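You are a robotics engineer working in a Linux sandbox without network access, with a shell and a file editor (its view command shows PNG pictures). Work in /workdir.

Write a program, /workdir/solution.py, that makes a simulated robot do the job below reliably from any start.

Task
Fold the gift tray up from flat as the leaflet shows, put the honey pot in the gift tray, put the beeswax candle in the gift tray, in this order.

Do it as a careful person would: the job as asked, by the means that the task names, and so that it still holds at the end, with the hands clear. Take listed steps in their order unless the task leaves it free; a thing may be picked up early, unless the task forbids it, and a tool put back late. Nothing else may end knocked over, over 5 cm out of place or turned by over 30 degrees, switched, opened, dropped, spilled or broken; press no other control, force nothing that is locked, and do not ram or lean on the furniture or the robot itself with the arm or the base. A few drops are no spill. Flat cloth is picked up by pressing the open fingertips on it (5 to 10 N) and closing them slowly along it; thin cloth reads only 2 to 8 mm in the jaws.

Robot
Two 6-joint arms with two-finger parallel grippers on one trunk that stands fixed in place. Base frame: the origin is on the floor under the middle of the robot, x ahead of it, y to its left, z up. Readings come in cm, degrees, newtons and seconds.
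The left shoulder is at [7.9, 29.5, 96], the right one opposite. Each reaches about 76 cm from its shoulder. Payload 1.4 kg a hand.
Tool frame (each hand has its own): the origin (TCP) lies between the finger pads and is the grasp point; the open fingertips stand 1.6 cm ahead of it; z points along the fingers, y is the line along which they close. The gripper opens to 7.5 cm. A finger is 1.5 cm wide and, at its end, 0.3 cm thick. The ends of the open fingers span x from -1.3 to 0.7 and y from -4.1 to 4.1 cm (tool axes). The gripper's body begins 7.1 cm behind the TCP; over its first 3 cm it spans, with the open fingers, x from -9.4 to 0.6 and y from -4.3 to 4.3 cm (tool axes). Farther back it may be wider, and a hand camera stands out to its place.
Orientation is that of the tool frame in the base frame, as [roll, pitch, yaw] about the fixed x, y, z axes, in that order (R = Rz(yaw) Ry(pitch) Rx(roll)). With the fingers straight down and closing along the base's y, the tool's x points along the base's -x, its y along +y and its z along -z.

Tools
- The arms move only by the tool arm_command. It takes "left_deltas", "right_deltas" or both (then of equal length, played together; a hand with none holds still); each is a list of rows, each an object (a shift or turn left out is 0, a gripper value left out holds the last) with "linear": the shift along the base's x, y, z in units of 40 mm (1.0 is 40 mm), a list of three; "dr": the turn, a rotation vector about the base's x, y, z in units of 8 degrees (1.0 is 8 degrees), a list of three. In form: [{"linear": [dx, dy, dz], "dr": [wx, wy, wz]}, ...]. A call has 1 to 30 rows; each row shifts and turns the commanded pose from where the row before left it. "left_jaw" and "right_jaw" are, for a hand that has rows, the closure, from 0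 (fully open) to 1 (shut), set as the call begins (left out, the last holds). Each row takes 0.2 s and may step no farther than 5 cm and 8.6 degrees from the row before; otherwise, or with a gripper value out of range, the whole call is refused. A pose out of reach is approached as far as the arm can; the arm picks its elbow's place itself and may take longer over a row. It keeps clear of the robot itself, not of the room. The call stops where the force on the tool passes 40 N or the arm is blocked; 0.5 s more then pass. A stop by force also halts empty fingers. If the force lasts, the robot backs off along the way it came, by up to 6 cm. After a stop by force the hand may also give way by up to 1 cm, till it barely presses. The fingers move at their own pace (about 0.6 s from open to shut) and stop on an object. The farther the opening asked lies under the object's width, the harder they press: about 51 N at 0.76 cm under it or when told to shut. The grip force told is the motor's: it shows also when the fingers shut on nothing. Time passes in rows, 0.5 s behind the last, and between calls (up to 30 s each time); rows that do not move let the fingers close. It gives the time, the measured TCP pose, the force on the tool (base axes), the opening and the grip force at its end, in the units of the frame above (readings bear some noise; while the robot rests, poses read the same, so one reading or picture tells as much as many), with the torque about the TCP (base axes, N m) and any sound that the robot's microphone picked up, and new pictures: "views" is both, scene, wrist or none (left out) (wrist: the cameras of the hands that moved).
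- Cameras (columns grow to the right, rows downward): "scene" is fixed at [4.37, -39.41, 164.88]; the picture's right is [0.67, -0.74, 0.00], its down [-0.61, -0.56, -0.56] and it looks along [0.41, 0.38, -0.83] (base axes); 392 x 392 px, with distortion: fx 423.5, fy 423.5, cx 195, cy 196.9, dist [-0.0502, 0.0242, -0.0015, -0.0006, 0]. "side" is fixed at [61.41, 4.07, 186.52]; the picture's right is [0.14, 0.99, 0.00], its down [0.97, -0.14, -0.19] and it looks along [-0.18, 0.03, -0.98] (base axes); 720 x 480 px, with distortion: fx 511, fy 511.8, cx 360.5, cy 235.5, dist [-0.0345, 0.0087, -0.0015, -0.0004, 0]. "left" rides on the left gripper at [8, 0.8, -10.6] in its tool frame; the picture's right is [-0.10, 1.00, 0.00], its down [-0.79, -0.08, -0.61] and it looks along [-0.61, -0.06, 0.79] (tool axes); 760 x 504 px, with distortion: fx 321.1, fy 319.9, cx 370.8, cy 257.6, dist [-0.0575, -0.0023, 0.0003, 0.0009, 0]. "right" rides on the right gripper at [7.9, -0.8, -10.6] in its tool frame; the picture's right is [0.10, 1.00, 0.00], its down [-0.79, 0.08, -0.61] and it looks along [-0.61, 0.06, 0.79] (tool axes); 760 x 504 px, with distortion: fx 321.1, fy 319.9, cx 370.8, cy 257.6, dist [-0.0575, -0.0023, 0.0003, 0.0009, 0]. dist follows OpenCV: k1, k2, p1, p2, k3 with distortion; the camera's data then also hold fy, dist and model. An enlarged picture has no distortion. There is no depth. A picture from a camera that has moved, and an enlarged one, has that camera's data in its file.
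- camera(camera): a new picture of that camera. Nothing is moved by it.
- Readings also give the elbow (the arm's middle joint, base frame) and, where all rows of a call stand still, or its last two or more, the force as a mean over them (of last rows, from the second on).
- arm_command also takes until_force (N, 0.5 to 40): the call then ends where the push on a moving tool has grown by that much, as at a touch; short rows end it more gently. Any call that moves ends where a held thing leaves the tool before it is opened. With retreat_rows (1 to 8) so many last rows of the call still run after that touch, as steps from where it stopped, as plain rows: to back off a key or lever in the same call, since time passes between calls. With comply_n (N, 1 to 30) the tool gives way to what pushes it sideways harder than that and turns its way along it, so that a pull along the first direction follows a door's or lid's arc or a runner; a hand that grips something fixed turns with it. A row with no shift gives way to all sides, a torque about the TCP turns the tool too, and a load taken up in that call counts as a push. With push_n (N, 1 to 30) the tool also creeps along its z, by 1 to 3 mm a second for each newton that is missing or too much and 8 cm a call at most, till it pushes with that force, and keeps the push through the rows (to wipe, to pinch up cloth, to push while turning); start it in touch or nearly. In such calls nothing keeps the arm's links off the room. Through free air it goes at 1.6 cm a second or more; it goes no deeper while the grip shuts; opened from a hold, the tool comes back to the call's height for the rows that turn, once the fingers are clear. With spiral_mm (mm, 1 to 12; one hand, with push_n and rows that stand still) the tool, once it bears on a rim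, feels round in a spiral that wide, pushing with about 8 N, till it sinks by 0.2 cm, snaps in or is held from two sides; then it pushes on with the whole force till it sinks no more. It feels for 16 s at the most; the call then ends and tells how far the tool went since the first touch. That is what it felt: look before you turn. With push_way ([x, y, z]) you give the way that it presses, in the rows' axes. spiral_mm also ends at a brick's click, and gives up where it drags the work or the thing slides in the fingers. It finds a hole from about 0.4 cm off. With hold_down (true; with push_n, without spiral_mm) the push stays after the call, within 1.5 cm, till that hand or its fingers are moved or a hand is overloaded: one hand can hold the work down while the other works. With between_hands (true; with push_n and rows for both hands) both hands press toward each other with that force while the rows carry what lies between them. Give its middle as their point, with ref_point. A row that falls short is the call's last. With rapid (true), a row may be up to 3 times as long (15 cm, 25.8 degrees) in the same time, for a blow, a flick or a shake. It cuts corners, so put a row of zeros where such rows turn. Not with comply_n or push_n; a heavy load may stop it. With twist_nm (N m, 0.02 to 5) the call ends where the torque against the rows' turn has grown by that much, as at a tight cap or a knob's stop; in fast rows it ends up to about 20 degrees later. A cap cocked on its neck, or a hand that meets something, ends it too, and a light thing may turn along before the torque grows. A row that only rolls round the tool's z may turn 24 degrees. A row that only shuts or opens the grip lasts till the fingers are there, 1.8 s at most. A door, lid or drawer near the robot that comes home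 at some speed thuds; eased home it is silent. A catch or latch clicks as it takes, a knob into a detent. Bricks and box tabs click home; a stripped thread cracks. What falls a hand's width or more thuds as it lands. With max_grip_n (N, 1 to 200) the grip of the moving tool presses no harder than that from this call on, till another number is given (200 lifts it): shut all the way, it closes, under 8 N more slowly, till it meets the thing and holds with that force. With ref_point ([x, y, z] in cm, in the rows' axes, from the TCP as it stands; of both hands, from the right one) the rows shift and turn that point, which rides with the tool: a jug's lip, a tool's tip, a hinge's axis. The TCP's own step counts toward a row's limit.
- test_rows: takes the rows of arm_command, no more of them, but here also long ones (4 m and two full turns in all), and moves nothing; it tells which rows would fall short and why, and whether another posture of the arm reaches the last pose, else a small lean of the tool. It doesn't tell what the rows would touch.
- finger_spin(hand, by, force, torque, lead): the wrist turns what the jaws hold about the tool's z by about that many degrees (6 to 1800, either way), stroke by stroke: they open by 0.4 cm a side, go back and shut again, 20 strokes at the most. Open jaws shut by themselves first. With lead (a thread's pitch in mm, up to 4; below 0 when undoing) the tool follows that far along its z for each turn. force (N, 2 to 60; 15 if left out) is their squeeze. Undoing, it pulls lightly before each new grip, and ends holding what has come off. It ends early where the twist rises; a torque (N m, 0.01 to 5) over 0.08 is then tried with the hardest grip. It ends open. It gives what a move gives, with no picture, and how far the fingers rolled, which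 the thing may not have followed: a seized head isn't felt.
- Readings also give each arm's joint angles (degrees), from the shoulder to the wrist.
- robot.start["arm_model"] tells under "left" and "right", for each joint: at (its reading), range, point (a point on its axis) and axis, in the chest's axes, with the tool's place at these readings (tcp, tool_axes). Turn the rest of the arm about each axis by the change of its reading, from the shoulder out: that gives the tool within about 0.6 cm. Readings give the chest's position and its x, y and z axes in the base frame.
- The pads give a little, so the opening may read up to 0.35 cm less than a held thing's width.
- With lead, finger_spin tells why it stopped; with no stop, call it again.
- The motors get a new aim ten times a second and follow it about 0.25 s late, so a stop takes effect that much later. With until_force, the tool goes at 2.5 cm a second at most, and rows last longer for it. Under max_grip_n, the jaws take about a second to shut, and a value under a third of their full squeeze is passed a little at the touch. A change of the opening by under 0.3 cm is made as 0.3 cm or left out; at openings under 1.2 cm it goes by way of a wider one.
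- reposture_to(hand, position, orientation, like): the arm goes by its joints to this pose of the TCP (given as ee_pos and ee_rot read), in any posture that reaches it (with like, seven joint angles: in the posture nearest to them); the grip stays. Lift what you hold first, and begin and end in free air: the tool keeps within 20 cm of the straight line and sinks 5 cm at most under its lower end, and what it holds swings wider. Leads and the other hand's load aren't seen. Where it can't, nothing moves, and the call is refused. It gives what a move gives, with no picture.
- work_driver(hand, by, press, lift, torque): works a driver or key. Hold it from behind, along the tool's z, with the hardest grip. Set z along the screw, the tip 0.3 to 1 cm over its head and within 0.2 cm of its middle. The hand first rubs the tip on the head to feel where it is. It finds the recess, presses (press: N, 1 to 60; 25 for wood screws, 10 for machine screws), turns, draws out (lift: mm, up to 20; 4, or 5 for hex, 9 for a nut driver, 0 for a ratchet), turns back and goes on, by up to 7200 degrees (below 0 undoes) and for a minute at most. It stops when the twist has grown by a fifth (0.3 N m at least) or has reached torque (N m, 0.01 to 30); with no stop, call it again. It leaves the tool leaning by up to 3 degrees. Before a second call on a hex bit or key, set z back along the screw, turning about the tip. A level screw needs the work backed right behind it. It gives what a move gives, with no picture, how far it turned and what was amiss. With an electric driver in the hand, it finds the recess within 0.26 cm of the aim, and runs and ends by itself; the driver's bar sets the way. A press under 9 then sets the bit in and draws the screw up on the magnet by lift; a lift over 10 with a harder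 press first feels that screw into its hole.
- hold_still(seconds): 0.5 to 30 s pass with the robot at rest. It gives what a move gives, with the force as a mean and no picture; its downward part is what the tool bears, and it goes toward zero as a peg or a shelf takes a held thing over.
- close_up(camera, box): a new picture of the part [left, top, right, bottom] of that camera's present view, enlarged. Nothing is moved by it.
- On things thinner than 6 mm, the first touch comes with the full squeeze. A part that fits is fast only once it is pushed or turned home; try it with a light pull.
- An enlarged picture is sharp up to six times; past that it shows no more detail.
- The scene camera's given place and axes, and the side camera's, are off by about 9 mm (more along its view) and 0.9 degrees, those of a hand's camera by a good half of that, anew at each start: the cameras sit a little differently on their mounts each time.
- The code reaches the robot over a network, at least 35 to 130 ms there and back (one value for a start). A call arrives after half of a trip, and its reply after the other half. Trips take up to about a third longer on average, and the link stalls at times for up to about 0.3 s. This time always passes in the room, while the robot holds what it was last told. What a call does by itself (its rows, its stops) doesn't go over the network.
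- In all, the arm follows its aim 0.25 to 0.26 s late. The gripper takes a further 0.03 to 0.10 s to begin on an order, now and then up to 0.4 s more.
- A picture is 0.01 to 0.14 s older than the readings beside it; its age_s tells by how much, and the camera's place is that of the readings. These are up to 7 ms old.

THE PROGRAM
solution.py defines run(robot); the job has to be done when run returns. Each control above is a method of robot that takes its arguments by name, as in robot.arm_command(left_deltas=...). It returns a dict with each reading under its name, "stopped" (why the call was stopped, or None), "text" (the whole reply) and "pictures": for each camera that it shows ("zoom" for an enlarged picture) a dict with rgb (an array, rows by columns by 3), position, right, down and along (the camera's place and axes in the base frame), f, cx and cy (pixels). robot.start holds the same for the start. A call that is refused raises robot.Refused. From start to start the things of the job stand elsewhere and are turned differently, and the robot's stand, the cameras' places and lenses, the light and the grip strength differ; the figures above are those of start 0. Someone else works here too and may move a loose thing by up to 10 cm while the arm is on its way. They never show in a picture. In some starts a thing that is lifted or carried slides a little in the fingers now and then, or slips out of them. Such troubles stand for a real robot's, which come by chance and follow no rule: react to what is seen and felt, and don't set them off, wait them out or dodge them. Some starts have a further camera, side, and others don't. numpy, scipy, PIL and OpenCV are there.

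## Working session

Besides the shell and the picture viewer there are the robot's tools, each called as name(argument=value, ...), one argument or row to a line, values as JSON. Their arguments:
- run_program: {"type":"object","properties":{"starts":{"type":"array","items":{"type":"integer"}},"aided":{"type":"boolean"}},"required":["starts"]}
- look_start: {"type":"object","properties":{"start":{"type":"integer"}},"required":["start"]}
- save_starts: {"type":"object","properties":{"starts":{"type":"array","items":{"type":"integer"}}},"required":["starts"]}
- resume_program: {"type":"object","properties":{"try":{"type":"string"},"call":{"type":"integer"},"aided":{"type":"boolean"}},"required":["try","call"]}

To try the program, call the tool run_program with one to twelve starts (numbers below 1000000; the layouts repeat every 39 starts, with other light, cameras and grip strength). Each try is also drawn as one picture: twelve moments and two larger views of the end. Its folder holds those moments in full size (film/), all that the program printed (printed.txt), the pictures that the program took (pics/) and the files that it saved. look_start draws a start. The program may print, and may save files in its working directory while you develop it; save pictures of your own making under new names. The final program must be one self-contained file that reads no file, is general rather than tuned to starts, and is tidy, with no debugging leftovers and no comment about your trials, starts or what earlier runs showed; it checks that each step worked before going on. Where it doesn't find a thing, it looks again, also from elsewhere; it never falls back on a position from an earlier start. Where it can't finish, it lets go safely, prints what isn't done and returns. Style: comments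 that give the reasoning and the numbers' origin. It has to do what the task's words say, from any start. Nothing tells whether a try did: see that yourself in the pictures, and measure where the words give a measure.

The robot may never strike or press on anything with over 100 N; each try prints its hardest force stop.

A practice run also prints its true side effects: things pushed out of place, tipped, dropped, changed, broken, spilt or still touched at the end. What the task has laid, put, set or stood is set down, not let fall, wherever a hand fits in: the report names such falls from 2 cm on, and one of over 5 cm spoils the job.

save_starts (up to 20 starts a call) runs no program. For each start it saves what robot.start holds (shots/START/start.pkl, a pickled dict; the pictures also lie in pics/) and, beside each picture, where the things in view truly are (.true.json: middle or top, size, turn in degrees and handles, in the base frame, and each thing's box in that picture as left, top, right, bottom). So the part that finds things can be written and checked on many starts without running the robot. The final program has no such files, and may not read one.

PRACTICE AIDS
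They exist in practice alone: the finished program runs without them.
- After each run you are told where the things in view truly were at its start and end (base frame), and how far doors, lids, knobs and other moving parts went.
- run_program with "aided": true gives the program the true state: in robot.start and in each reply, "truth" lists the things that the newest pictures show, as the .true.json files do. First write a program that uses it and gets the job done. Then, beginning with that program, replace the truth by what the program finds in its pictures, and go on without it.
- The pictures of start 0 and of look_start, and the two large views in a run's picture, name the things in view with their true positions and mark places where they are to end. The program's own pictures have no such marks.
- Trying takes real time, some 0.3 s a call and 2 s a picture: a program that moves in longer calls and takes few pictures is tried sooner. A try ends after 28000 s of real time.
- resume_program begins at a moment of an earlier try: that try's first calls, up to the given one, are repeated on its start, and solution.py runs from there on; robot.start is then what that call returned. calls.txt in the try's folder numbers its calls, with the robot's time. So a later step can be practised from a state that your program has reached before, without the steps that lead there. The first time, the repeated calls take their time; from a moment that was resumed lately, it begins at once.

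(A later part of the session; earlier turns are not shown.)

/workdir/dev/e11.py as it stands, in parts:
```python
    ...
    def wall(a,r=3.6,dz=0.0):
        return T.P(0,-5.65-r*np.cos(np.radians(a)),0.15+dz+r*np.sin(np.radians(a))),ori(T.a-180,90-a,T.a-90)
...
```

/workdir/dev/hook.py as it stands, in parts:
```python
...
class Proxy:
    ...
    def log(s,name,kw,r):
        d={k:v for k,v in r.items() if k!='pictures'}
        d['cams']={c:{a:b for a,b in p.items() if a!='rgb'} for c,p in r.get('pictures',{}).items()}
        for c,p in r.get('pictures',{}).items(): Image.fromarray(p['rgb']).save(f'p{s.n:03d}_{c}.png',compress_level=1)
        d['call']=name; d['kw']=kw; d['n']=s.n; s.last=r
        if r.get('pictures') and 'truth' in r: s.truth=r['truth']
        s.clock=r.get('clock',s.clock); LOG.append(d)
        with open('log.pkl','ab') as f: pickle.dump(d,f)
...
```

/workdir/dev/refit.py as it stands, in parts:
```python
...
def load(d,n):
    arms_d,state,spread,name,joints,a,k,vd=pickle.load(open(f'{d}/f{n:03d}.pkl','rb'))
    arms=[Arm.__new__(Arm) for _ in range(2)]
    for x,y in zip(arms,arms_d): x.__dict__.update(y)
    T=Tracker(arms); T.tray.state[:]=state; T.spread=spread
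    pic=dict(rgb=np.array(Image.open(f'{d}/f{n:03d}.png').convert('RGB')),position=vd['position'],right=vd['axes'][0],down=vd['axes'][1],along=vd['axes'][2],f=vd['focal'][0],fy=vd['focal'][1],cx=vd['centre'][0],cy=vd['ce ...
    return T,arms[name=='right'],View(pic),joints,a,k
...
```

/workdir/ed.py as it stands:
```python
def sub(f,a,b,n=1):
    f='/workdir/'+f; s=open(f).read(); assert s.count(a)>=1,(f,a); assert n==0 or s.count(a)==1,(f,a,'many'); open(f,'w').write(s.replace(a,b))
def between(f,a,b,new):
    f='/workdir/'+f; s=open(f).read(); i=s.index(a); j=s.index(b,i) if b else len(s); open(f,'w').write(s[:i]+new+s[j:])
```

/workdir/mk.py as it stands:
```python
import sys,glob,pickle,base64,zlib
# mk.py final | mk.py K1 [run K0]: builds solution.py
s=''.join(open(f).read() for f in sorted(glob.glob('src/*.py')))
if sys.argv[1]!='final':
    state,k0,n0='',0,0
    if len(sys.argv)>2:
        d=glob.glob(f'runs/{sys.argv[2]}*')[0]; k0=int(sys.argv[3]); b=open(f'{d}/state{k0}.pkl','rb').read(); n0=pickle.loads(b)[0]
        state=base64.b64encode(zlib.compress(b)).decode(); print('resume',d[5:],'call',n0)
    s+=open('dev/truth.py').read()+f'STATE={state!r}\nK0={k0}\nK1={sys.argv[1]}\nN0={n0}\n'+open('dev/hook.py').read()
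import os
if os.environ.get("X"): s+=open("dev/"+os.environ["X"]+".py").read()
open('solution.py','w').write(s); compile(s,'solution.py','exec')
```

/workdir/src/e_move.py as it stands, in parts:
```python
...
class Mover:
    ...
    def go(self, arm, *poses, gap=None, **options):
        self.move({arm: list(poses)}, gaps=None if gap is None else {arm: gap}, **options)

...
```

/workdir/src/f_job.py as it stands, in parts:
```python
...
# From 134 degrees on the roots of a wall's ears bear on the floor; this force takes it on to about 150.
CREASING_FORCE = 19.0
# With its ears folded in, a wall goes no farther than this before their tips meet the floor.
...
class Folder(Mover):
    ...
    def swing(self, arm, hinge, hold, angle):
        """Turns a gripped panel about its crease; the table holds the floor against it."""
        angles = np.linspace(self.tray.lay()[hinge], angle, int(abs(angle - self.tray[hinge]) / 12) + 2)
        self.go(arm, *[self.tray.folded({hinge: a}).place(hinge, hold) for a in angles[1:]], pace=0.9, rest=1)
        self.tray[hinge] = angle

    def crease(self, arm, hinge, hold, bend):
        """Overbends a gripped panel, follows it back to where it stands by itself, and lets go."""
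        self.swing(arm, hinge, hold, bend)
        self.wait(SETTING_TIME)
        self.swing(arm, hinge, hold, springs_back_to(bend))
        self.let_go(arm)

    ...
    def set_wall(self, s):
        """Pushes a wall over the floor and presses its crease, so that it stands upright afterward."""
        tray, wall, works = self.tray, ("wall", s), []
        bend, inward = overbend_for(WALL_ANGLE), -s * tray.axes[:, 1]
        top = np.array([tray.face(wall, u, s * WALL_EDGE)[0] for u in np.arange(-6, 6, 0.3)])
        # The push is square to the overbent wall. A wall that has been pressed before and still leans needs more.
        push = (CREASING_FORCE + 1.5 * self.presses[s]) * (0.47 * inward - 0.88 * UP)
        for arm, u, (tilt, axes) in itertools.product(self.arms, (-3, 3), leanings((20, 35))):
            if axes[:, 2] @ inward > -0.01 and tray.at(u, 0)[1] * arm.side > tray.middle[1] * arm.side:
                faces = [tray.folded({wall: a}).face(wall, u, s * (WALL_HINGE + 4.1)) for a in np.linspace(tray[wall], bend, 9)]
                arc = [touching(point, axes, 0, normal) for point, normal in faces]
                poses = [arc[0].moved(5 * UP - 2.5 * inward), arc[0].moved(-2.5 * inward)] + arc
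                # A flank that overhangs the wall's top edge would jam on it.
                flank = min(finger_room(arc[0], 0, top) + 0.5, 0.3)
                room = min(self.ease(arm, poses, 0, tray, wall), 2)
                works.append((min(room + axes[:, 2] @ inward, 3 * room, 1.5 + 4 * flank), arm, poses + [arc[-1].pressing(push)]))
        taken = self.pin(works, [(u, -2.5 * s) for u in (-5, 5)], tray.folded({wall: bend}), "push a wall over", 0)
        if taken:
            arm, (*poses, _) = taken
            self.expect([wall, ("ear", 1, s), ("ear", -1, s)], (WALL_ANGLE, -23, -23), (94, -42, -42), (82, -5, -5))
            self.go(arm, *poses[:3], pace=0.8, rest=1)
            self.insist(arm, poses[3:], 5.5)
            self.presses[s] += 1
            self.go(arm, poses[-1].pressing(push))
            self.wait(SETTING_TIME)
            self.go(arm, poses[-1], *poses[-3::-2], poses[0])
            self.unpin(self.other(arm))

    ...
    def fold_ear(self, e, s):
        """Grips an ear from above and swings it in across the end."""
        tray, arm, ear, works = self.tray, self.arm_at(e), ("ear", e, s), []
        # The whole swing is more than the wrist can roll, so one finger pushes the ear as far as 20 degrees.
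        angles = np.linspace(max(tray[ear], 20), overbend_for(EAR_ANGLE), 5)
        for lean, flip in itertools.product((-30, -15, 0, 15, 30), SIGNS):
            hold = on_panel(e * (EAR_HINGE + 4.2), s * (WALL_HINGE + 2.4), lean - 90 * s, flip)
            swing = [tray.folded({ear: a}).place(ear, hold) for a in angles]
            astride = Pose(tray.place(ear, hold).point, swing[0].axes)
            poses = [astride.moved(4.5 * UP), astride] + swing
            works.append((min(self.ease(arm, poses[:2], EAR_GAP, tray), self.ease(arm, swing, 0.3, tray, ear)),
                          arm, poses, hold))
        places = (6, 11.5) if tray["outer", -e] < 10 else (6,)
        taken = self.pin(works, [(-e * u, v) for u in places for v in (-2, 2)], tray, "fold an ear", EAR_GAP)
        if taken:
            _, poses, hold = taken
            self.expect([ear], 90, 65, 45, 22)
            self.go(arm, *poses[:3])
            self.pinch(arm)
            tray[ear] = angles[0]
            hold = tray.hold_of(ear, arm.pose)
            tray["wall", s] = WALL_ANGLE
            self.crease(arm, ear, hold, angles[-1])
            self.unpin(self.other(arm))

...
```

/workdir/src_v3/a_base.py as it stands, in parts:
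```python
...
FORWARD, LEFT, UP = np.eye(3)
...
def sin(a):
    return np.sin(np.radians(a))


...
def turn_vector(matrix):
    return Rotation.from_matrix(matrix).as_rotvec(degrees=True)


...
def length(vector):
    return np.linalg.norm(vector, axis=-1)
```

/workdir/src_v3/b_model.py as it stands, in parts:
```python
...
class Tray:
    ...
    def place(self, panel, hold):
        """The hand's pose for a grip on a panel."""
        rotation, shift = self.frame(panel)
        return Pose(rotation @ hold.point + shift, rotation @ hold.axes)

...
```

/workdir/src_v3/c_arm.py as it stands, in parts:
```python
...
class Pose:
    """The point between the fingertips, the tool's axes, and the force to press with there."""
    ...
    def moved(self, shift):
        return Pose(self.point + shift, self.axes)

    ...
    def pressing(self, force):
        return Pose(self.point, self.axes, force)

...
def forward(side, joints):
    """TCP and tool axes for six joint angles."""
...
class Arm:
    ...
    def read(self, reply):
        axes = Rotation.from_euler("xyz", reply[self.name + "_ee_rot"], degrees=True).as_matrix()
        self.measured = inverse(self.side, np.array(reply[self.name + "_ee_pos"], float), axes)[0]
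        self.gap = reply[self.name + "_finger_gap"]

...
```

```bash
cd /workdir && ./sum.sh 058 | cut -c1-200; sed -n '/=== step 7 /,/=== step 10 /p' runs/058*/out.txt | grep -v ' fit' | cut -c1-170; cat /tmp/dry.txt
```

```text
## 058_start29
7@124 set_wall 1  W89/62 E-30/-30/0/0 | W90/63 E-31/-31/0/0
8@147 set_wall -1 [stopped=stopped in row 17 (left hand): the arm was blocked;] **a move ended early (stopped in row 17 (left hand): the arm was blocked; the commanded pose is now the measured one) se
9@173 set_wall -1  W89/93 E-29/-28/-44/-41 | W90/95 E-30/-30/-43/-43
10@196 fold_ear 1 1  E87/-28/-44/-42 | E89/-30/-42/-43
11@214 fold_ear 1 -1 **the fingers missed the card fold_ear:1544 pinch:1278**  E88/-28/-20/-42 | E89/-30/-19/-43
12@232 fold_ear 1 -1  E87/-29/89/-42 | E89/-30/90/-43
13@250 fold_ear -1 1  E88/90/90/-40 | E89/91/90/-42
14@268 fold_ear -1 -1  E88/90/89/87 | E89/91/90/90
15@286 raise_end 1  E88/90/90/86 O34/1/-1/-1/2/1 | E89/91/89/90 O32/1/1/0/0/0
16@302 raise_end -1  E88/90/89/87 O33/2/-1/31/2/1 | E89/90/89/89 O32/1/1/32/1/1
17@318 roll_end 1 click (39.4,0.2) y101.6 W90/88 O89/90/90/31/3/2 | W90/89 O90/88/92/32/1/1
18@354 roll_end -1 (left) click (39.4,0.1) y101.6 W89/89 O87/89/89/89/90/90 | W90/90 O90/88/92/90/87/92
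19@398 put_in honey pot 
20@419 put_in beeswax candle 
FINISHED
=== step 7 call 124 t188
>>> set_wall [1]
   choose push a wall over 2466 best 2.7 took 2.7 [] r cam-135 tilt35 way45 l cam-175 tilt35 way-60
126 t193 pin:1482 r 30.3,-2.9,8.2 off -0.5,-0.6,-0.5 1° gap 0.0
126 t193 pin:1482 l 44.6,4.9,8.2 off -0.2,0.3,-0.6 1° gap 0.0
129 t195 press:896 l 44.6,4.8,1.5 off -0.2,0.3,-0.2 1° gap 0.0
130 t199 press:899 l 44.6,4.8,0.7 off -0.5,0.6,-0.2 2° gap 0.0 F [  0.   0. -11.]
132 t202 set_wall:1514 r 32.8,-2.8,3.2 off -0.4,-0.2,-0.2 0° gap 0.0
133 t203 insist:915 r 33.5,-2.8,3.6 off -0.3,-0.2,-0.2 1° gap 0.0 F [1. 0. 0.]
134 t204 insist:915 r 34.3,-2.8,3.8 off -0.1,-0.2,-0.2 0° gap 0.0 F [1. 1. 1.]
135 t205 insist:915 r 35.1,-2.8,3.8 off -0.3,-0.2,-0.1 0° gap 0.0 F [1. 1. 1.]
136 t206 insist:915 r 35.9,-2.9,3.7 off -0.4,0.2,0.0 1° gap 0.0 F [1. 1. 1.]
137 t207 insist:915 r 36.7,-2.9,3.5 off -0.4,0.3,0.1 1° gap 0.0 F [2. 1. 1.]
138 t208 insist:915 r 37.4,-2.9,3.1 off -0.3,0.3,0.2 1° gap 0.0 F [2. 0. 1.]
139 t209 insist:915 r 38.6,-2.3,3.2 off -0.3,-0.3,-0.2 1° gap 0.0 F [3. 0. 1.]
140 t210 insist:915 r 39.4,-2.1,2.8 off -0.6,-0.4,0.1 1° gap 0.0 F [3. 0. 1.]
141 t215 set_wall:1517 r 39.4,-2.1,2.8 off -0.2,-0.6,-0.6 1° gap 0.0 F [  9.  -0. -17.]
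143 t223 set_wall:1519 r 30.3,-2.7,8.2 off 0.0,-0.3,-0.1 0° gap 0.0
144 t225 unpin:1492 l 44.2,5.3,8.0 off 0.4,0.1,-0.3 1° gap 0.0
145 t229 review:1183 l 40.4,14.3,20.6 off 0.0,0.3,-0.2 1° gap 0.0
145 t229 review:1183 r 40.4,-13.9,20.6 off -0.2,-0.3,-0.3 1° gap 0.0
   notice h [55.8 39. ] T[54.6, 38.7, 77.2] b [ 61.2 -22.9] T[59.5, -22.4, 76.7] 0.0s
<<< (41.6,-0.1,0.0) y90.3 W89/62 E-30/-30/0/0 O0/1/0/-1/1/0 | T (40.4,0.2,0.0) y90.0 W90/63 E-31/-31/0/0 edge 34.0
=== step 8 call 147 t229
>>> set_wall [-1]
   choose push a wall over 2388 best 2.4 took 2.4 [] l cam-141 tilt35 way-90 r cam178 tilt21 way60
149 t234 pin:1482 l 52.6,3.2,8.5 off -0.4,0.1,0.0 0° gap 0.0
149 t234 pin:1482 r 39.8,-4.9,8.0 off -0.4,-0.1,-0.6 1° gap 0.0
152 t237 press:896 r 39.8,-4.9,1.3 off -0.4,0.0,-0.2 1° gap 0.0
153 t240 press:899 r 39.8,-4.9,0.5 off -0.7,-0.5,-0.3 2° gap 0.0 F [  0.   0. -11.]
155 t244 set_wall:1514 l 49.9,3.1,3.5 off 0.1,0.4,-0.6 1° gap 0.0
156 t245 insist:915 l 49.2,3.1,3.8 off 0.4,0.3,-0.4 0° gap 0.0 F [-0. -1.  1.]
157 t246 insist:915 l 48.4,3.1,4.0 off 0.2,0.3,-0.4 0° gap 0.0 F [-1. -1.  1.]
158 t247 insist:915 l 47.6,3.1,4.1 off 0.3,0.2,-0.4 0° gap 0.0 F [-1. -1.  2.]
159 t248 insist:915 l 46.8,3.1,4.0 off 0.4,0.1,-0.0 1° gap 0.0 F [-1. -2.  2.]
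160 t249 insist:915 l 46.1,3.1,3.7 off 0.8,-0.2,0.4 2° gap 0.0 F [-2. -2.  2.]
161 t250 insist:915 l 45.4,3.0,3.3 off 0.6,-0.3,0.5 2° gap 0.0 F [-3. -1.  2.]
162 t251 insist:915 l 44.8,3.0,2.8 off 0.2,-0.3,0.4 1° gap 0.0 F [-4. -1.  1.]
163 t252 insist:915 l 43.9,2.6,2.5 off 0.7,-0.1,0.7 2° gap 0.0 F [-4. -1.  1.]
   !! 164 ['stopped=stopped in row 17 (left hand): the arm was blocked; the commanded pose is now the measured one']
164 t257 set_wall:1517 l 44.3,2.6,2.6 off 0.0,0.0,0.0 0° gap 0.0
FAILED a move ended early (stopped in row 17 (left hand): the arm was blocked; the commanded pose is now the measured one) set_wall:1517
166 t262 back_off:1805 l 44.2,26.0,14.0 off -0.6,0.3,-0.7 2° gap 0.0
168 t268 back_off:1805 r 38.4,-26.0,14.0 off -0.0,-0.1,-0.2 1° gap 0.0
171 t272 review:1183 l 40.5,13.9,20.6 off -0.0,-0.1,-0.4 0° gap 0.0
171 t272 review:1183 r 40.5,-14.4,20.6 off -0.2,-0.1,-0.2 1° gap 0.0
   notice h [56.5 38.9] T[54.6, 38.7, 77.2] b [ 60.8 -23.2] T[59.5, -22.4, 76.7] 0.0s
<<< (39.1,0.5,0.0) y104.4 W89/81 E-29/-28/-13/-13 O0/0/-1/-1/2/1 | T (37.9,0.8,0.0) y105.0 W90/83 E-30/-30/-11/-11 edge 34.2
=== step 9 call 173 t272
>>> set_wall [-1]
   choose push a wall over 1260 best 2.7 took 2.7 [] l cam180 tilt35 way-90 r cam135 tilt14 way120
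175 t277 pin:1482 l 47.8,5.8,9.0 off -0.3,0.1,-0.2 1° gap 0.0
175 t277 pin:1482 r 37.6,-4.3,8.0 off -0.4,-0.0,-0.4 1° gap 0.0
178 t280 press:896 r 37.5,-4.3,1.3 off -0.1,0.2,0.0 0° gap 0.0
179 t283 press:899 r 37.5,-4.3,0.5 off -0.3,-0.3,-0.2 1° gap 0.0 F [  0.   0. -11.]
181 t287 set_wall:1514 l 45.2,5.2,4.0 off -0.3,0.3,-0.6 1° gap 0.0
182 t288 insist:915 l 44.6,5.0,4.1 off 0.3,0.1,-0.3 0° gap 0.0 F [ 0. -0.  1.]
183 t289 insist:915 l 44.1,4.9,4.1 off 0.5,0.0,-0.2 1° gap 0.0 F [-0. -0.  1.]
184 t290 insist:915 l 43.5,4.6,4.1 off 0.5,-0.0,-0.1 1° gap 0.0 F [-1. -1.  1.]
185 t291 insist:915 l 42.9,4.2,4.0 off 0.4,-0.2,0.1 1° gap 0.0 F [-1. -0.  2.]
186 t292 insist:915 l 42.4,4.0,3.8 off 0.1,0.0,0.2 0° gap 0.0 F [-2. -0.  1.]
187 t293 insist:915 l 41.9,3.8,3.5 off 0.0,-0.1,0.3 0° gap 0.0 F [-2. -0.  1.]
188 t294 insist:915 l 41.5,3.7,3.0 off 0.0,0.1,0.3 1° gap 0.0 F [-2. -0.  1.]
189 t295 insist:915 l 41.1,3.6,2.5 off 0.2,0.1,0.5 1° gap 0.0 F [-2. -0.  1.]
190 t300 set_wall:1517 l 41.1,3.6,2.5 off -1.1,0.3,-1.0 2° gap 0.0 F [ -9.  -2. -18.]
192 t308 set_wall:1519 l 47.7,5.8,9.0 off -0.0,-0.1,0.1 0° gap 0.0
193 t310 unpin:1492 r 37.1,-4.5,7.8 off -0.0,-0.1,-0.4 0° gap 0.0
194 t313 review:1183 l 38.0,14.6,20.6 off -0.3,0.0,-0.3 1° gap 0.0
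194 t313 review:1183 r 38.0,-13.7,20.6 off 0.1,0.0,-0.2 1° gap 0.0
   notice h [55.9 38.9] T[54.6, 38.7, 77.2] b [ 61.  -23.1] T[59.5, -22.4, 76.7] 0.0s
<<< (39.0,0.5,0.0) y104.8 W89/93 E-29/-28/-44/-41 O0/0/-1/-2/2/1 | T (37.9,0.8,0.0) y105.0 W90/95 E-30/-30/-43/-43 edge 34.1
=== step 10 call 196 t313
0 e29 (36,6) ok | slide 2.5 s2.9 s2.2 t3.4 t4.6 t6.2 p2.6 p2.5 f2.1 f0.9 f2.2 f1.1 r2.0 r1.6 r0.8 r0.8 p2.8 p1.9 | 569s cpu 15s
1 e22 (35,0) ok | slide 3.2 s3.2 s2.2 t3.5 t4.8 t6.4 p2.6 p2.5 f2.2 f1.0 f2.2 f1.1 r2.0 r2.0 r0.8 r0.8 p2.8 p1.9 | 568s cpu 15s
2 e14 (35,0) ok | slide 3.7 s3.4 s1.7 t2.1 t4.8 t6.4 p2.6 p2.0 f2.1 f0.9 f2.2 f1.1 r1.7 r2.0 r0.8 r0.7 p2.8 p1.9 | 570s cpu 15s
3 e22 (35,0) ok | slide 3.6 s3.2 s2.2 t3.5 t4.8 t6.4 p2.6 p2.5 f2.1 f1.0 f2.2 f1.1 r2.0 r2.0 r0.8 r0.8 p2.8 p1.9 | 566s cpu 15s
4 e23 (35,0) ok | slide 3.5 s3.2 s2.2 t3.5 t4.8 t6.4 p2.6 p2.5 f2.1 f0.9 f2.2 f1.1 r2.0 r2.0 r0.8 r0.8 p2.8 p1.9 | 568s cpu 15s
5 e19 (35,4) ok | slide 3.6 s3.4 s2.2 t2.1 t4.7 t6.3 p2.6 p2.5 f2.1 f0.9 f2.2 f1.1 r2.0 r1.6 r0.8 r0.8 p2.8 p1.9 | 570s cpu 15s
6 e32 (39,0) ok | slide 3.1 s3.0 s2.2 t3.5 t4.6 t6.2 p2.6 p2.5 f2.2 f1.0 f2.2 f1.1 r1.6 r1.6 r0.8 r0.8 p2.4 p1.9 | 574s cpu 15s
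7 e23 (35,4) ok | slide 3.8 s2.8 s2.2 t3.5 t4.7 t6.3 p2.6 p2.5 f2.1 f0.9 f2.2 f1.1 r2.0 r1.6 r0.8 r0.8 p2.8 p1.9 | 570s cpu 16s
8 e28 (35,0) ok | slide 2.8 s2.2 t3.5 t6.1 p2.6 p2.5 f2.2 f1.0 f2.2 f1.1 r2.0 r2.0 r0.8 r0.8 p2.8 p1.9 | 538s cpu 14s
9 e24 (35,0) ok | slide 3.3 s3.1 s2.2 t3.5 t4.8 t6.4 p2.6 p2.5 f2.2 f1.0 f2.2 f1.1 r2.0 r2.0 r0.8 r0.8 p2.8 p1.9 | 569s cpu 14s
10 e28 (35,0) ok | slide 3.1 s2.2 t3.5 t6.1 p2.6 p2.3 f1.0 f1.5 f1.1 f1.6 r2.0 r2.0 r0.8 r0.8 p2.7 p1.9 | 542s cpu 13s
11 e27 (35,0) ok | slide 3.3 s2.8 s2.2 t3.5 t6.2 p2.6 p2.3 f1.0 f1.5 f1.1 f1.6 r1.9 r2.0 r0.8 r0.8 p2.8 p1.9 | 557s cpu 14s
12 e27 (35,0) ok | slide 3.7 s3.1 s2.2 t3.5 t6.3 p2.6 p2.5 f2.2 f1.0 f2.2 f1.1 r2.0 r2.0 r0.8 r0.8 p2.8 p1.9 | 554s cpu 15s
13 e28 (36,4) ok | slide 2.1 s2.2 t3.4 t5.5 t6.3 p2.6 p2.3 f1.0 f1.5 f0.9 f1.6 r1.6 r2.0 r0.8 r0.8 p2.6 p1.9 | 558s cpu 14s
14 e21 (32,2) ok | slide 3.2 s3.4 s2.2 t3.4 t4.7 t6.3 p2.5 p2.4 f2.1 f0.9 f2.2 f1.1 r2.0 r1.8 r0.8 r0.8 p2.8 p1.9 | 576s cpu 15s
15 e29 (36,4) ok | slide 2.9 s2.8 s2.2 t3.5 t6.1 p2.6 p2.3 f1.0 f1.5 f1.1 f1.6 r1.6 r2.0 r0.8 r0.8 p2.6 p1.9 | 555s cpu 15s
16 e18 (35,4) ok | slide 3.6 s3.4 s2.2 t3.3 t4.7 t6.3 p2.6 p2.5 f2.1 f0.9 f2.2 f1.1 r2.0 r1.6 r0.8 r0.8 p2.8 p1.9 | 572s cpu 16s
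17 e28 (35,0) ok | slide 3.4 s3.0 s2.2 t3.5 t6.3 p2.6 p2.5 f2.1 f0.9 f2.2 f1.1 r2.0 r2.0 r0.8 r0.8 p2.8 p1.9 | 553s cpu 15s
18 e33 (40,0) ok | slide 3.0 s2.9 s2.2 t3.5 t4.6 t6.2 p3.0 p2.5 f2.2 f1.0 f2.2 f1.0 r1.6 r1.7 r0.8 r0.8 p2.7 p1.9 | 575s cpu 15s
19 e17 (35,0) ok | slide 3.3 s2.2 t3.5 t4.8 t6.4 p2.6 p2.5 f2.1 f1.0 f2.2 f1.1 r2.0 r2.0 r0.8 r0.8 p2.8 p1.9 | 555s cpu 15s
20 e22 (35,0) ok | slide 3.1 s3.0 s2.2 t3.5 t4.8 t6.4 p2.6 p2.5 f2.1 f0.9 f2.2 f1.1 r2.0 r2.0 r0.8 r0.8 p2.8 p1.9 | 572s cpu 16s
21 e23 (35,0) ok | slide 3.6 s3.2 s2.2 t3.5 t4.8 t6.4 p2.6 p2.5 f2.2 f1.0 f2.2 f1.1 r2.0 r2.0 r0.8 r0.8 p2.8 p1.9 | 567s cpu 15s
22 e24 (35,0) ok | slide 3.7 s3.0 s2.2 t3.5 t5.8 p2.6 p2.3 f1.0 f1.5 f1.1 f1.6 r2.0 r2.0 r0.8 r0.8 p2.8 p1.9 | 553s cpu 15s
23 e16 (35,0) ok | slide 3.7 s3.4 s2.2 t3.5 t4.8 t6.4 p2.6 p2.5 f2.0 f0.9 f2.2 f1.1 r1.8 r2.0 r0.8 r0.8 p2.8 p1.9 | 572s cpu 16s
24 e34 (40,0) ok | slide 3.3 s3.1 s2.2 t3.4 t4.6 t6.2 p3.0 p2.5 f2.2 f1.0 f2.2 f1.1 r1.6 r1.6 r0.8 r0.8 p2.4 p1.9 | 567s cpu 15s
25 e17 (35,0) ok | slide 3.4 s3.4 s2.2 t2.8 t4.8 t6.4 p2.6 p2.5 f2.2 f1.0 f2.2 f1.1 r1.8 r2.0 r0.8 r0.8 p2.8 p1.9 | 569s cpu 15s
26 e19 (35,2) ok | slide 3.7 s3.4 s2.2 t3.4 t4.8 t6.4 p2.6 p2.5 f2.1 f0.9 f2.2 f1.1 r2.0 r1.6 r0.8 r0.8 p2.8 p1.9 | 574s cpu 16s
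27 e24 (35,4) ok | slide 3.6 s2.9 s2.2 t3.1 t4.7 t6.3 p2.6 p2.5 f2.1 f0.9 f2.2 f1.1 r2.0 r1.6 r0.8 r0.8 p2.8 p1.9 | 567s cpu 16s
28 e32 (40,4) ok | slide 2.5 s2.9 s2.2 t3.4 t5.3 t6.2 p2.6 p2.1 f1.0 f1.5 f0.9 f1.6 r1.6 r2.0 r0.8 r0.8 p2.4 p1.9 | 580s cpu 15s
29 e34 (41,0) ok | slide 3.2 s3.0 s2.2 t3.4 t4.6 t6.2 p3.0 p2.4 f2.2 f1.0 f2.2 f1.1 r1.6 r1.6 r0.8 r0.8 p2.7 p1.9 | 573s cpu 15s
30 e28 (35,0) ok | slide 3.3 s3.0 s2.2 t3.5 t6.3 p2.6 p2.5 f2.2 f1.0 f2.2 f1.1 r2.0 r2.0 r0.8 r0.8 p2.7 p1.9 | 558s cpu 15s
31 e34 (40,0) ok | slide 2.8 s3.1 s2.2 t3.5 t4.6 t6.2 p3.0 p2.5 f2.2 f1.0 f2.2 f1.1 r1.6 r1.6 r0.8 r0.8 p2.7 p1.9 | 568s cpu 15s
32 e24 (35,0) ok | slide 3.7 s3.1 s2.2 t3.5 t5.3 p2.6 p2.3 f1.0 f1.5 f1.1 f1.6 r2.0 r2.1 r0.8 r0.8 p2.8 p1.9 | 556s cpu 15s
33 e25 (35,2) ok | slide 3.7 s2.8 s2.2 t3.5 t5.9 p2.6 p2.3 f1.0 f1.5 f1.0 f1.6 r1.6 r2.0 r0.8 r0.8 p2.8 p1.9 | 560s cpu 15s
34 e33 (40,0) ok | slide 3.0 s2.8 s2.2 t3.5 t4.6 t6.2 p2.9 p2.5 f2.2 f1.0 f2.2 f1.1 r1.6 r1.6 r0.8 r0.8 p2.8 p1.9 | 578s cpu 15s
35 e28 (36,0) ok | slide 3.2 s3.2 s2.2 t3.5 t4.8 t6.4 p2.6 p2.5 f2.2 f1.0 f2.2 f1.1 r2.0 r2.0 r0.8 r0.8 p2.7 p1.9 | 572s cpu 15s
36 e22 (35,0) ok | slide 2.9 s3.4 s3.1 s2.2 t3.5 t4.8 t6.4 p2.6 p2.5 f2.2 f1.0 f2.2 f1.1 r2.0 r2.0 r0.8 r0.8 p2.8 p1.9 | 586s cpu 16s
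37 e28 (35,0) ok | slide 3.2 s2.6 s2.2 t3.5 t6.1 p2.6 p2.5 f2.2 f1.0 f2.2 f1.1 r2.0 r2.0 r0.8 r0.8 p2.8 p1.9 | 556s cpu 15s
38 e28 (35,0) ok | slide 2.7 s2.2 t3.5 t6.3 p2.6 p2.5 f2.2 f1.0 f2.2 f1.1 r2.0 r2.0 r0.8 r0.8 p2.8 p1.9 | 539s cpu 15s
```

```bash
cd /workdir && cat > /tmp/t.py <<'EOF'
import sys,re
__name__='x'; exec(open('/workdir/dev/refit.py').read())
np.set_printoptions(precision=1,suppress=True,linewidth=200)
def loadall(f):
    L=[]
    with open(f,'rb') as h:
        while True:
            try: L.append(pickle.load(h))
            except EOFError: return L
R=[]
for f in glob.glob('runs/05*/lag.pkl'):
    for name,planned,way,e,force,pace,rest,who,line in loadall(f):
        side=1 if name=='left' else -1
        if length(force)>12:
            m=planned; a,b=forward(side,m),forward(side,m+e)
            R.append((length(a[0]-b[0]),length(turn_vector(a[1]@b[1].T)),e,force,who,f[5:16]))
R.sort(key=lambda r:-r[0])
for r in R[:12]: print('%.1f cm %.1f°'%r[:2],*r[2:])
L={d['n']:d for d in loadall(glob.glob('runs/058*/log.pkl')[0])}
for n in (141,164,190):
    d=L[n]; k=[k for k in d['kw'] if 'deltas' in k][0]; rows=d['kw'][k]; c=np.cumsum([r.get('linear',[0,0,0]) for r in rows],0)*4; w=np.cumsum([r.get('dr',[0,0,0]) for r in rows],0)*8
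    print(n,len(rows),c[16],w[16],c[-1],w[-1],d[k[:-6]+'force'],d[k[:-6]+'ee_pos'],L[n-1][k[:-6]+'ee_pos'])
print(L[164]['text'][:600])
EOF
python3 /tmp/t.py; grep -h "blocked" runs/0[345]*/out.txt | grep FAILED | cut -c1-200
```

```text
11.1 cm 21.7° [ 2.4  5.9  4.6 10.8  6.  -1.7] [ -9.3  -2.4 -18. ] set_wall 058_start29
9.9 cm 18.1° [ 1.8  4.6  4.4  9.1  4.2 -1.5] [ -7.    0.  -13.2] set_wall 053_start5/
9.5 cm 18.4° [ 1.5  4.6  3.7 10.   4.9 -1.7] [ -7.    0.2 -13.2] set_wall 052_start25
9.4 cm 18.8° [ 2.1  4.9  3.3 10.6  4.2 -1.4] [ -7.    0.1 -13.2] set_wall 053_start16
9.4 cm 18.5° [ 1.8  3.9  3.9  9.9  7.3 -2. ] [ -7.   -0.1 -13.2] set_wall 053_start29
9.4 cm 18.1° [ 1.7  4.1  4.1  9.4  4.3 -1.7] [ -7.    0.  -13.2] set_wall 050_start0/
9.3 cm 18.3° [ 1.6  4.8  3.6 10.   4.1 -1.7] [ -7.    0.2 -13.2] set_wall 050_start16
9.1 cm 18.1° [ 1.6  4.5  3.6 10.   4.4 -1.4] [ -7.    0.3 -13.2] set_wall 050_start2/
9.0 cm 17.9° [ 1.7  3.6  3.6 10.2  6.3 -2.2] [ -7.    0.2 -13.2] set_wall 052_start23
8.9 cm 17.9° [ 1.5  4.4  3.6  9.8  5.  -1.6] [ -7.    0.2 -13.2] set_wall 050_start19
8.9 cm 17.9° [ 1.6  4.7  3.5  9.6  5.3 -1.8] [ -7.    0.2 -13.2] set_wall 052_start26
8.8 cm 17.8° [ 1.4  4.4  3.8  9.   6.5 -1.6] [ -7.   -0.1 -13.2] set_wall 053_start0/
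141 18 [-2.7 -5.1 -4.8] [-11.    6.6  -2.7] [-2.9 -5.4 -5.1] [-11.6   7.   -2.9] [-9.3, -1.5, 17.5] [37.45, -3.22, 77.07] [37.05, -2.98, 77.75]
164 17 [-7.1  5.  -6.8] [16.9 12.1 -3.3] [-7.1  5.  -6.8] [16.9 12.1 -3.3] [2.1, 0.5, 2.3] [43.13, 3.72, 77.56] [43.41, 3.69, 78.12]
190 21 [-6.6  3.4 -4.4] [11.2 11.7 -2.9] [-8.2  4.3 -5.2] [13.8 14.5 -3.8] [8.5, 2.1, 16.4] [38.87, 5.03, 76.49] [40.11, 4.93, 78.01]
clock: 256.6
left_ee_pos: [43.13, 3.72, 77.56]
left_ee_rot: [-152.6, -23.3, -141.6]
left_force: [2.1, 0.5, 2.3]
left_wrist_torque: [0.05, -0.01, 0.01]
left_finger_gap: 0.0
left_finger_force: 43.7
left_joint angles: [19.4, 49.0, 0.0, 96.4, 20.7, 57.2, 67.8]
left_elbow: [26.71, 22.7, 113.29]
right_ee_pos: [37.66, -5.43, 75.69]
right_ee_rot: [163.6, 7.3, 177.6]
right_force: [-0.6, -2.0, 2.9]
right_wrist_torque: [0.02, -0.1, 0.0]
right_finger_gap: 0.0
right_finger_force: 42.9
right_joint angles: [30.3, 39.5, 0.0, 107.2, 18.3, 80.1, 33.0]
right_elbow: [22.19, -20.52, 116.41]
left joints allow a tur
FAILED a move ended early (stopped in row 17 (left hand): the arm was blocked; the commanded pose is now the measured one) set_wall:1517
```

```bash
cd /workdir && cat > /tmp/e.py <<'EOF'
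exec(open('/workdir/ed.py').read())
sub('src/f_job.py','CREASING_FORCE = 19.0','CREASING_FORCE = 18.0')
sub('src/f_job.py','''        # The push is square to the overbent wall. A wall that has been pressed before and still leans needs more.
        push = (CREASING_FORCE + 1.5 * self.presses[s]) * (0.47 * inward - 0.88 * UP)''','''        # The push is a little steeper than square to the overbent wall, which spares the soft wrist.
        # A wall that has been pressed before and still leans needs more.
        push = (CREASING_FORCE + 1.5 * self.presses[s]) * (0.36 * inward - 0.93 * UP)''')
sub('src/f_job.py','''            self.presses[s] += 1
            self.go(arm, poses[-1].pressing(push))
''','''            self.go(arm, poses[-1].pressing(push))
            self.presses[s] += 1
''')
sub('src/f_job.py','''            astride = Pose(tray.place(ear, hold).point, swing[0].axes)
''','''            # Askew to the ear, the outer finger would pass its end, so the hand starts nearer to the crease.
            nearer = hold.moved(-1.3 * e * sin(angles[0] - tray[ear]) * FORWARD)
            astride = Pose(tray.place(ear, nearer).point, swing[0].axes)
''')
EOF
python3 /tmp/e.py; python3 dev/dry.py 60 5 29 31 | cut -c1-250;  ./sum.sh 053 5 | tail -16 | cut -c1-200; python3 mk.py 19 053_start29 16
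```

```text
5 e19 (35,4) ok | slide 3.6, slide 3.4, seesaw 2.2, tip 2.1, turn 4.7, turn 6.3, push 2.6, push 2.5, fold 2.1, fold 0.9, fold 2.2, fold 1.1, rock 2.0, rock 1.6, roll 0.8, roll 0.8, put 2.8, put 1.9 | 568s cpu 15s
29 e34 (41,0) ok | slide 3.2, slide 3.0, seesaw 2.2, tip 3.4, turn 4.6, turn 6.2, push 3.0, push 2.4, fold 2.2, fold 1.0, fold 2.2, fold 1.1, rock 1.6, rock 1.6, roll 0.8, roll 0.8, put 2.7, put 1.9 | 572s cpu 14s
31 e34 (40,0) ok | slide 2.8, slide 3.1, seesaw 2.2, tip 3.5, turn 4.6, turn 6.2, push 3.0, push 2.5, fold 2.2, fold 1.0, fold 2.2, fold 1.1, rock 1.6, rock 1.6, roll 0.8, roll 0.8, put 2.7, put 1.9 | 566s cpu 14s
13@266 fold_ear -1 -1  E84/86/85/82 | E86/86/85/86
14@284 raise_end 1  E84/85/85/82 O32/2/3/-1/1/2 | E85/86/84/85 O32/1/1/0/0/0
15@299 raise_end -1 [right hand out of reach, approached as far as the arm can=r]  E84/85/85/82 O31/2/3/26/1/2 | E85/85/84/85 O32/1/1/26/1/1
16@314 raise_end -1 [right hand out of reach, approached as far as the arm can=r]  E84/85/85/82 O31/2/3/27/1/2 | E85/85/84/85 O32/1/1/28/1/1
17@329 turn_across  (35.3,2.5) y90.2 W80/84 | W80/86
18@342 raise_end -1  E84/85/84/82 O31/2/3/31/2/2 | E85/85/84/85 O32/1/1/33/1/1
19@356 roll_end 1 (36.1,2.4) y91.6 W81/85 O50/50/57/26/0/1 | W82/86 O52/37/71/26/1/1
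20@401 raise_end -1  E83/84/84/82 O53/48/57/32/1/2 | E86/84/85/85 O52/37/71/33/1/1
21@415 roll_end 1 (36.8,2.7) y91.5 W85/85 O51/53/59/32/2/2 | W86/86 O52/42/71/33/1/1
22@460 roll_end 1 [stopped=stopped in row 1 (left hand): the force on the tool] **a move ended early (stopped in row 1 (left hand): the force on the tool passed its limit at 40 N (the readings are fro
23@491 roll_end 1 (36.8,2.6) y91.6 W85/85 O51/65/41/26/2/0 | W86/86 O52/42/71/27/1/1
24@535 raise_end -1  E82/82/81/82 O52/63/45/32/3/1 | E86/85/85/85 O52/42/71/33/1/1
25@549 roll_end 1 (37.0,2.9) y92.1 W84/85 O51/54/59/26/2/0 | W85/86 O52/44/71/26/1/1
26@593 raise_end -1  E81/85/82/82 O51/53/60/32/3/1 | E86/85/85/85 O52/44/71/34/1/1
27@607 roll_end 1 (37.3,2.8) y92.1 W83/85 O50/51/57/25/3/0 | W83/86 O52/49/60/26/1/1
 <run_path>.Failed: raise_end did not succeed
resume 053_start29 call 314
```

resume_program(
  try="053_start29",
  call=314,
  aided=true,
)

```text
start 29: the program ran to its end; ended at 660 s after 68 calls; force stops 0; side effects: none; picture: runs/059_start29/film.png
truly, at the start (base frame, cm): gift tray middle [52.3, 7.9, 74.1], turned -62.0 degrees; honey pot middle [54.6, 38.7, 77.2], turned -115.0 degrees; gift tray inside top [52.7, 8.1, 74.3], turned -62.0 degrees; beeswax candle middle [59.5, -22.4, 76.7], turned -92.0 degrees; gift tray left inner wall middle [44.3, 23.4, 74.1], turned to -0.0 degrees (shut 90.0, open 0.0); gift tray left wall top middle [45.6, 20.8, 74.1], turned to -0.0 degrees (shut 90.0, open 0.0)
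truly, at the end (base frame, cm): gift tray middle [40.3, -0.1, 74.1], turned 90.0 degrees; honey pot middle [54.6, 38.7, 77.2], turned -115.0 degrees; gift tray inside top [39.9, -0.1, 74.3], turned 90.0 degrees; beeswax candle middle [59.5, -22.4, 76.7], turned -92.0 degrees; gift tray right inner wall middle [40.3, 9.6, 79.8], turned to 68.6 degrees (shut 90.0, open 0.0); gift tray left inner wall middle [40.1, -16.4, 78.4], turned to 1.1 degrees (shut 90.0, open 0.0); gift tray right wall top middle [40.4, 12.0, 78.6], turned to 40.7 degrees (shut 90.0, open 0.0); gift tray left wall top middle [40.1, -13.9, 76.9], turned to 1.1 degrees (shut 90.0, open 0.0); gift tray right back ear middle [36.9, 8.6, 76.9], turned to 85.7 degrees (shut 90.0, open 0.0); gift tray left back ear middle [36.7, -8.8, 76.9], turned to 83.9 degrees (shut 90.0, open 0.0); gift tray right outer wall middle [40.3, 10.4, 76.2], turned to 51.3 degrees (shut 90.0, open 0.0); gift tray right front ear middle [43.7, 8.6, 76.9], turned to 84.6 degrees (shut 90.0, open 0.0); gift tray left front ear middle [43.6, -8.9, 76.9], turned to 84.7 degrees (shut 90.0, open 0.0); gift tray left outer wall middle [40.2, -11.3, 75.4], turned to 29.0 degrees (shut 90.0, open 0.0); gift tray back wall middle [34.3, -0.1, 76.8], turned to 83.7 degrees (shut 90.0, open 0.0); gift tray front wall middle [46.1, -0.2, 76.8], turned to 85.0 degrees (shut 90.0, open 0.0)
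truly, parts that move: gift tray left inner wall turns from 90 (shut) to 0 (open) degrees: -0 at the start, -0 to 1.3 on the way, 1.1 at the end; gift tray left wall top turns from 90 (shut) to 0 (open) degrees: -0 at the start, -0 to 1.3 on the way, 1.1 at the end; gift tray right inner wall turns from 90 (shut) to 0 (open) degrees: 1.1 at the start, 1.1 to 115.2 on the way, 68.6 at the end; gift tray right wall top turns from 90 (shut) to 0 (open) degrees: 1.2 at the start, 1.2 to 75.9 on the way, 40.7 at the end; gift tray left back ear turns from 90 (shut) to 0 (open) degrees: 85.2 at the start, 71.2 to 87.6 on the way, 83.9 at the end; gift tray right back ear turns from 90 (shut) to 0 (open) degrees: 84.9 at the start, 84.9 to 103.5 on the way, 85.7 at the end; gift tray left front ear turns from 90 (shut) to 0 (open) degrees: 84.1 at the start, 84 to 87.6 on the way, 84.7 at the end; gift tray left outer wall turns from 90 (shut) to 0 (open) degrees: 32 at the start, 29 to 32 on the way, 29 at the end
reached step 19
```

```bash
cd /workdir && ./sum.sh 059 | cut -c1-200; sed -n '/=== step 16 /,/=== step 19 /p' runs/059*/out.txt | grep -v ' fit' | grep -v 'review\|notice' | cut -c1-170
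```

```text
## 059_start29
16@314 straighten 1 
17@327 straighten -1 
18@340 roll_end 1 (41.4,-0.4) y89.4 W83/84 O47/41/68/28/1/2 | W84/85 O51/41/69/29/1/1
=== step 16 call 314 t548
>>> straighten [1]
   choose straighten a wall 60 best 2.9 took 2.9 [] l cam89 tilt16 way105 r cam165 tilt22 way64
316 t554 begin_alone:1173 l 34.9,1.2,6.7 off -0.3,-0.0,-0.1 0° gap 3.0
316 t554 begin_alone:1173 r 40.7,-21.1,29.6 off -0.4,-0.2,-0.4 0° gap 0.0
319 t556 take:1384 l 35.6,2.4,2.4 off -0.3,0.0,0.1 0° gap 3.0
320 t558 take:1385 l 35.6,2.4,2.4 off -0.1,0.0,-0.0 0° gap 0.19
321 t559 swing:1264 l 36.3,2.4,2.4 off 0.6,-0.4,0.6 2° gap 0.19
322 t560 swing:1264 l 35.9,2.4,2.5 off -0.4,0.2,0.2 1° gap 0.19
323 t562 let_go:1281 l 35.9,2.4,2.5 off -0.4,0.2,0.2 1° gap 3.0
324 t564 let_go:1282 l 35.8,1.2,6.8 off -0.1,-0.2,-0.7 0° gap 3.0
<<< (41.4,-0.3,0.0) y89.9 W84/83 E81/85/85/82 O50/62/42/29/1/1 | T (40.3,-0.1,0.0) y90.0 W85/84 E86/86/84/84 O50/41/68/29/1/1 edge 34.1
=== step 17 call 327 t568
>>> straighten [-1]
   choose straighten a wall 60 best 2.8 took 2.8 [] r cam-88 tilt30 way83 l cam-166 tilt25 way-73
329 t575 begin_alone:1173 r 47.9,0.5,6.3 off -0.5,-0.6,-0.3 1° gap 3.0
329 t575 begin_alone:1173 l 40.4,20.2,29.6 off -0.1,-0.2,0.0 0° gap 3.0
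332 t577 take:1384 r 47.3,2.6,2.5 off -0.2,-0.3,0.1 1° gap 3.0
333 t579 take:1385 r 47.3,2.6,2.5 off 0.1,-0.1,0.1 1° gap 0.19
334 t580 swing:1264 r 46.7,2.6,2.6 off -0.4,-0.3,0.6 1° gap 0.22
335 t582 swing:1264 r 47.1,2.6,2.6 off 0.1,-0.3,0.2 1° gap 0.19
336 t583 let_go:1281 r 47.1,2.6,2.6 off -0.1,-0.3,0.2 0° gap 3.0
337 t585 let_go:1282 r 47.1,0.3,6.5 off -0.2,-0.2,-0.7 1° gap 3.0
<<< (41.2,-0.6,0.0) y89.4 W84/86 E81/86/84/83 O48/63/43/29/1/1 | T (40.1,-0.2,0.0) y89.0 W85/87 E86/86/85/85 O50/41/68/29/1/1 edge 33.9
=== step 18 call 340 t590
>>> roll_end [1]
   choose roll an end 1339 best 1.1 took 1.1 [] l cam179 tilt0 way0 r cam129 tilt35 way0
342 t596 pin:1482 l 41.3,10.5,10.0 off -0.4,-0.0,-0.1 1° gap 6.51
342 t596 pin:1482 r 41.7,-5.9,8.2 off -0.4,-0.5,-0.9 1° gap 0.0
345 t598 press:896 r 41.7,-5.8,1.5 off -0.3,-0.3,-0.3 1° gap 0.0
346 t602 press:899 r 41.7,-5.8,0.7 off -0.7,-0.8,-0.3 1° gap 0.0 F [  0.   0. -11.]
348 t605 insist:915 l 41.2,10.6,5.0 off 0.2,0.0,0.2 1° gap 6.51 F [1. 0. 0.]
349 t606 insist:915 l 41.2,8.6,5.0 off 0.2,0.1,0.3 1° gap 6.51 F [ 0.  0. -0.]
350 t608 insist:915 l 41.2,7.6,5.7 off -0.1,0.2,-0.2 1° gap 6.51 F [-0. -0. -0.]
351 t609 insist:915 l 41.2,6.5,6.2 off -0.2,0.5,-0.4 1° gap 6.51 F [ 0. -0. -0.]
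352 t611 insist:915 l 41.2,5.4,6.4 off -0.2,0.4,-0.4 1° gap 6.51 F [ 0. -1.  0.]
353 t612 insist:915 l 41.2,6.5,5.1 off 0.1,-0.4,0.5 1° gap 5.02 F [ 1. -1.  1.]
354 t614 insist:915 l 41.2,6.4,4.0 off 0.4,-0.1,0.6 1° gap 4.54 F [ 0. -1.  0.]
355 t615 insist:915 l 41.2,6.6,2.9 off 0.2,0.1,0.4 1° gap 3.86 F [ 0. -1. -0.]
356 t617 insist:915 l 41.2,6.8,1.8 off 0.0,0.0,0.3 0° gap 3.62 F [-0. -1. -1.]
357 t618 insist:915 l 41.2,7.1,0.9 off -0.0,0.1,0.2 0° gap 2.97 1N F [-0. -1. -1.]
358 t620 insist:915 l 41.2,7.4,0.8 off 0.0,0.1,-0.0 1° gap 2.02 1N F [-0. -1. -2.]
359 t622 seat_tabs:1640 l 41.2,8.0,0.9 off 0.1,0.3,-0.2 1° gap 0.84 42N
360 t623 seat_tabs:1641 l 41.2,8.0,0.9 off 0.1,0.3,-0.2 1° gap 0.84 42N
361 t624 seat_tabs:1645 l 41.2,8.0,0.9 off 0.1,0.3,-0.2 1° gap 0.84 43N
362 t628 seat_tabs:1646 l 41.2,8.0,0.4 off 0.1,0.3,0.1 1° gap 0.84 42N F [  0.   0. -11.]
363 t629 seat_tabs:1647 l 41.3,8.3,0.5 off -0.0,-0.0,0.1 0° gap 0.84 42N
364 t631 seat_tabs:1650 l 41.3,8.3,0.5 off 0.0,-0.2,0.2 0° gap 1.46
365 t632 seat_tabs:1640 l 41.2,8.0,1.9 off -0.1,0.1,-0.9 1° gap 1.08
366 t634 seat_tabs:1641 l 41.2,8.0,1.9 off -0.1,0.1,-0.7 1° gap 0.84 57N
367 t635 seat_tabs:1645 l 41.2,8.0,1.9 off -0.1,0.1,-0.7 1° gap 0.92 10N
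368 t639 seat_tabs:1646 l 41.2,8.0,1.4 off -0.1,0.1,-0.6 1° gap 0.92 10N F [  0.   0. -11.]
369 t639 seat_tabs:1647 l 41.1,8.1,0.9 off 0.0,-0.0,0.1 0° gap 0.92 10N
370 t641 seat_tabs:1650 l 41.1,8.1,0.9 off 0.0,-0.2,0.1 0° gap 1.43
371 t642 seat_tabs:1640 l 41.2,8.0,1.4 off -0.1,-0.0,-0.2 0° gap 1.43 1N
372 t643 seat_tabs:1641 l 41.2,8.0,1.4 off -0.1,0.1,-0.1 1° gap 0.86 57N
373 t645 seat_tabs:1645 l 41.2,8.0,1.4 off -0.1,0.2,-0.1 1° gap 0.92 9N
374 t648 seat_tabs:1646 l 41.2,8.0,0.9 off -0.1,0.2,-0.6 1° gap 0.95 6N F [  0.   0. -11.]
375 t649 seat_tabs:1647 l 41.1,8.1,0.4 off 0.1,-0.0,0.1 0° gap 0.95 6N
376 t651 seat_tabs:1650 l 41.1,8.1,0.4 off 0.0,0.2,0.1 1° gap 1.43
377 t653 seat_tabs:1651 l 41.1,8.1,0.4 off -0.0,0.3,0.2 1° gap 3.05
378 t655 seat_tabs:1652 l 41.2,8.0,8.4 off -0.2,0.0,-0.2 1° gap 2.75
379 t657 unpin:1492 r 41.2,-6.6,7.9 off 0.3,0.0,-0.1 1° gap 0.0
<<< (41.4,-0.4,0.0) y89.4 W83/84 E82/85/82/83 O47/41/68/28/1/2 | T (40.3,-0.1,0.0) y90.0 W84/85 E86/84/85/85 O51/41/69/29/1/1 edge 34.0
=== step 19 call 382 t660
```

```bash
cd /workdir && sed -n '/=== step 17 /,/=== step 19 /p' runs/058*/out.txt | grep -v ' fit' | grep  'seat_tabs\|!!\|level\|>>>' | cut -c1-170; python3 mk.py 45
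```

```text
>>> roll_end [1]
339 t597 seat_tabs:1637 l 37.6,8.8,0.9 off 0.0,0.1,-0.2 0° gap 0.84 57N
340 t598 seat_tabs:1638 l 37.6,8.8,0.9 off 0.0,0.1,-0.2 0° gap 0.84 57N
341 t600 seat_tabs:1642 l 37.6,8.8,0.9 off 0.0,0.1,-0.2 0° gap 0.92 10N
   !! 342 ['heard=click, click']
342 t603 seat_tabs:1643 l 37.6,8.8,0.4 off -0.0,0.1,-0.1 1° gap 0.92 7N F [  0.   0. -11.]
343 t604 seat_tabs:1644 l 37.6,8.9,0.3 off 0.0,-0.1,0.1 0° gap 0.92 7N
344 t606 seat_tabs:1648 l 37.6,8.9,0.3 off -0.3,0.7,0.2 1° gap 3.02
345 t608 seat_tabs:1649 l 37.6,8.8,7.9 off 0.1,0.3,-0.3 0° gap 3.02
348 t613 level_top:1657 l 37.7,8.3,8.1 off -0.1,0.0,0.0 1° gap 0.0
351 t621 level_top:1659 l 37.7,8.3,8.6 off 0.1,0.1,-0.5 0° gap 0.0
>>> roll_end [-1]
   !! 374 ['stopped=stopped in row 2 (right hand): the held thing left the tool; the commanded pose is now the measured one']
377 t663 seat_tabs:1637 r 41.0,-8.3,0.9 off 0.1,0.1,-0.5 0° gap 0.84 57N
378 t664 seat_tabs:1638 r 41.0,-8.3,0.9 off 0.0,0.1,-0.5 0° gap 0.84 57N
379 t666 seat_tabs:1642 r 41.0,-8.3,0.9 off 0.0,0.1,-0.5 0° gap 0.89 10N
380 t670 seat_tabs:1643 r 41.0,-8.3,0.4 off -0.0,0.1,-0.3 1° gap 0.92 10N F [  0.   0. -11.]
381 t670 seat_tabs:1644 r 41.0,-8.3,0.2 off -0.1,0.2,0.1 0° gap 0.92 10N
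382 t672 seat_tabs:1647 r 41.0,-8.3,0.2 off -0.0,0.0,0.1 0° gap 1.4
383 t673 seat_tabs:1637 r 41.0,-8.3,1.9 off -0.1,-0.1,-1.0 1° gap 1.43
384 t674 seat_tabs:1638 r 41.0,-8.3,1.9 off -0.1,-0.0,-0.9 0° gap 0.84 57N
385 t676 seat_tabs:1642 r 41.0,-8.3,1.9 off -0.1,-0.0,-0.9 0° gap 0.92 10N
   !! 386 ['heard=click, click']
386 t679 seat_tabs:1643 r 41.0,-8.3,1.4 off -0.1,0.0,-0.9 0° gap 0.95 6N F [  0.   0. -11.]
387 t680 seat_tabs:1644 r 40.9,-8.3,0.5 off -0.0,0.1,0.0 0° gap 0.92 6N
388 t682 seat_tabs:1648 r 40.9,-8.3,0.5 off -0.1,-0.0,-0.2 0° gap 3.02
389 t684 seat_tabs:1649 r 41.0,-8.3,8.9 off -0.0,-0.1,-0.5 0° gap 3.02
392 t690 level_top:1657 r 40.9,-7.9,8.1 off 0.0,0.1,0.0 2° gap 0.0
395 t698 level_top:1659 r 40.9,-7.9,8.6 off -0.2,-0.2,-0.5 0° gap 0.0
```

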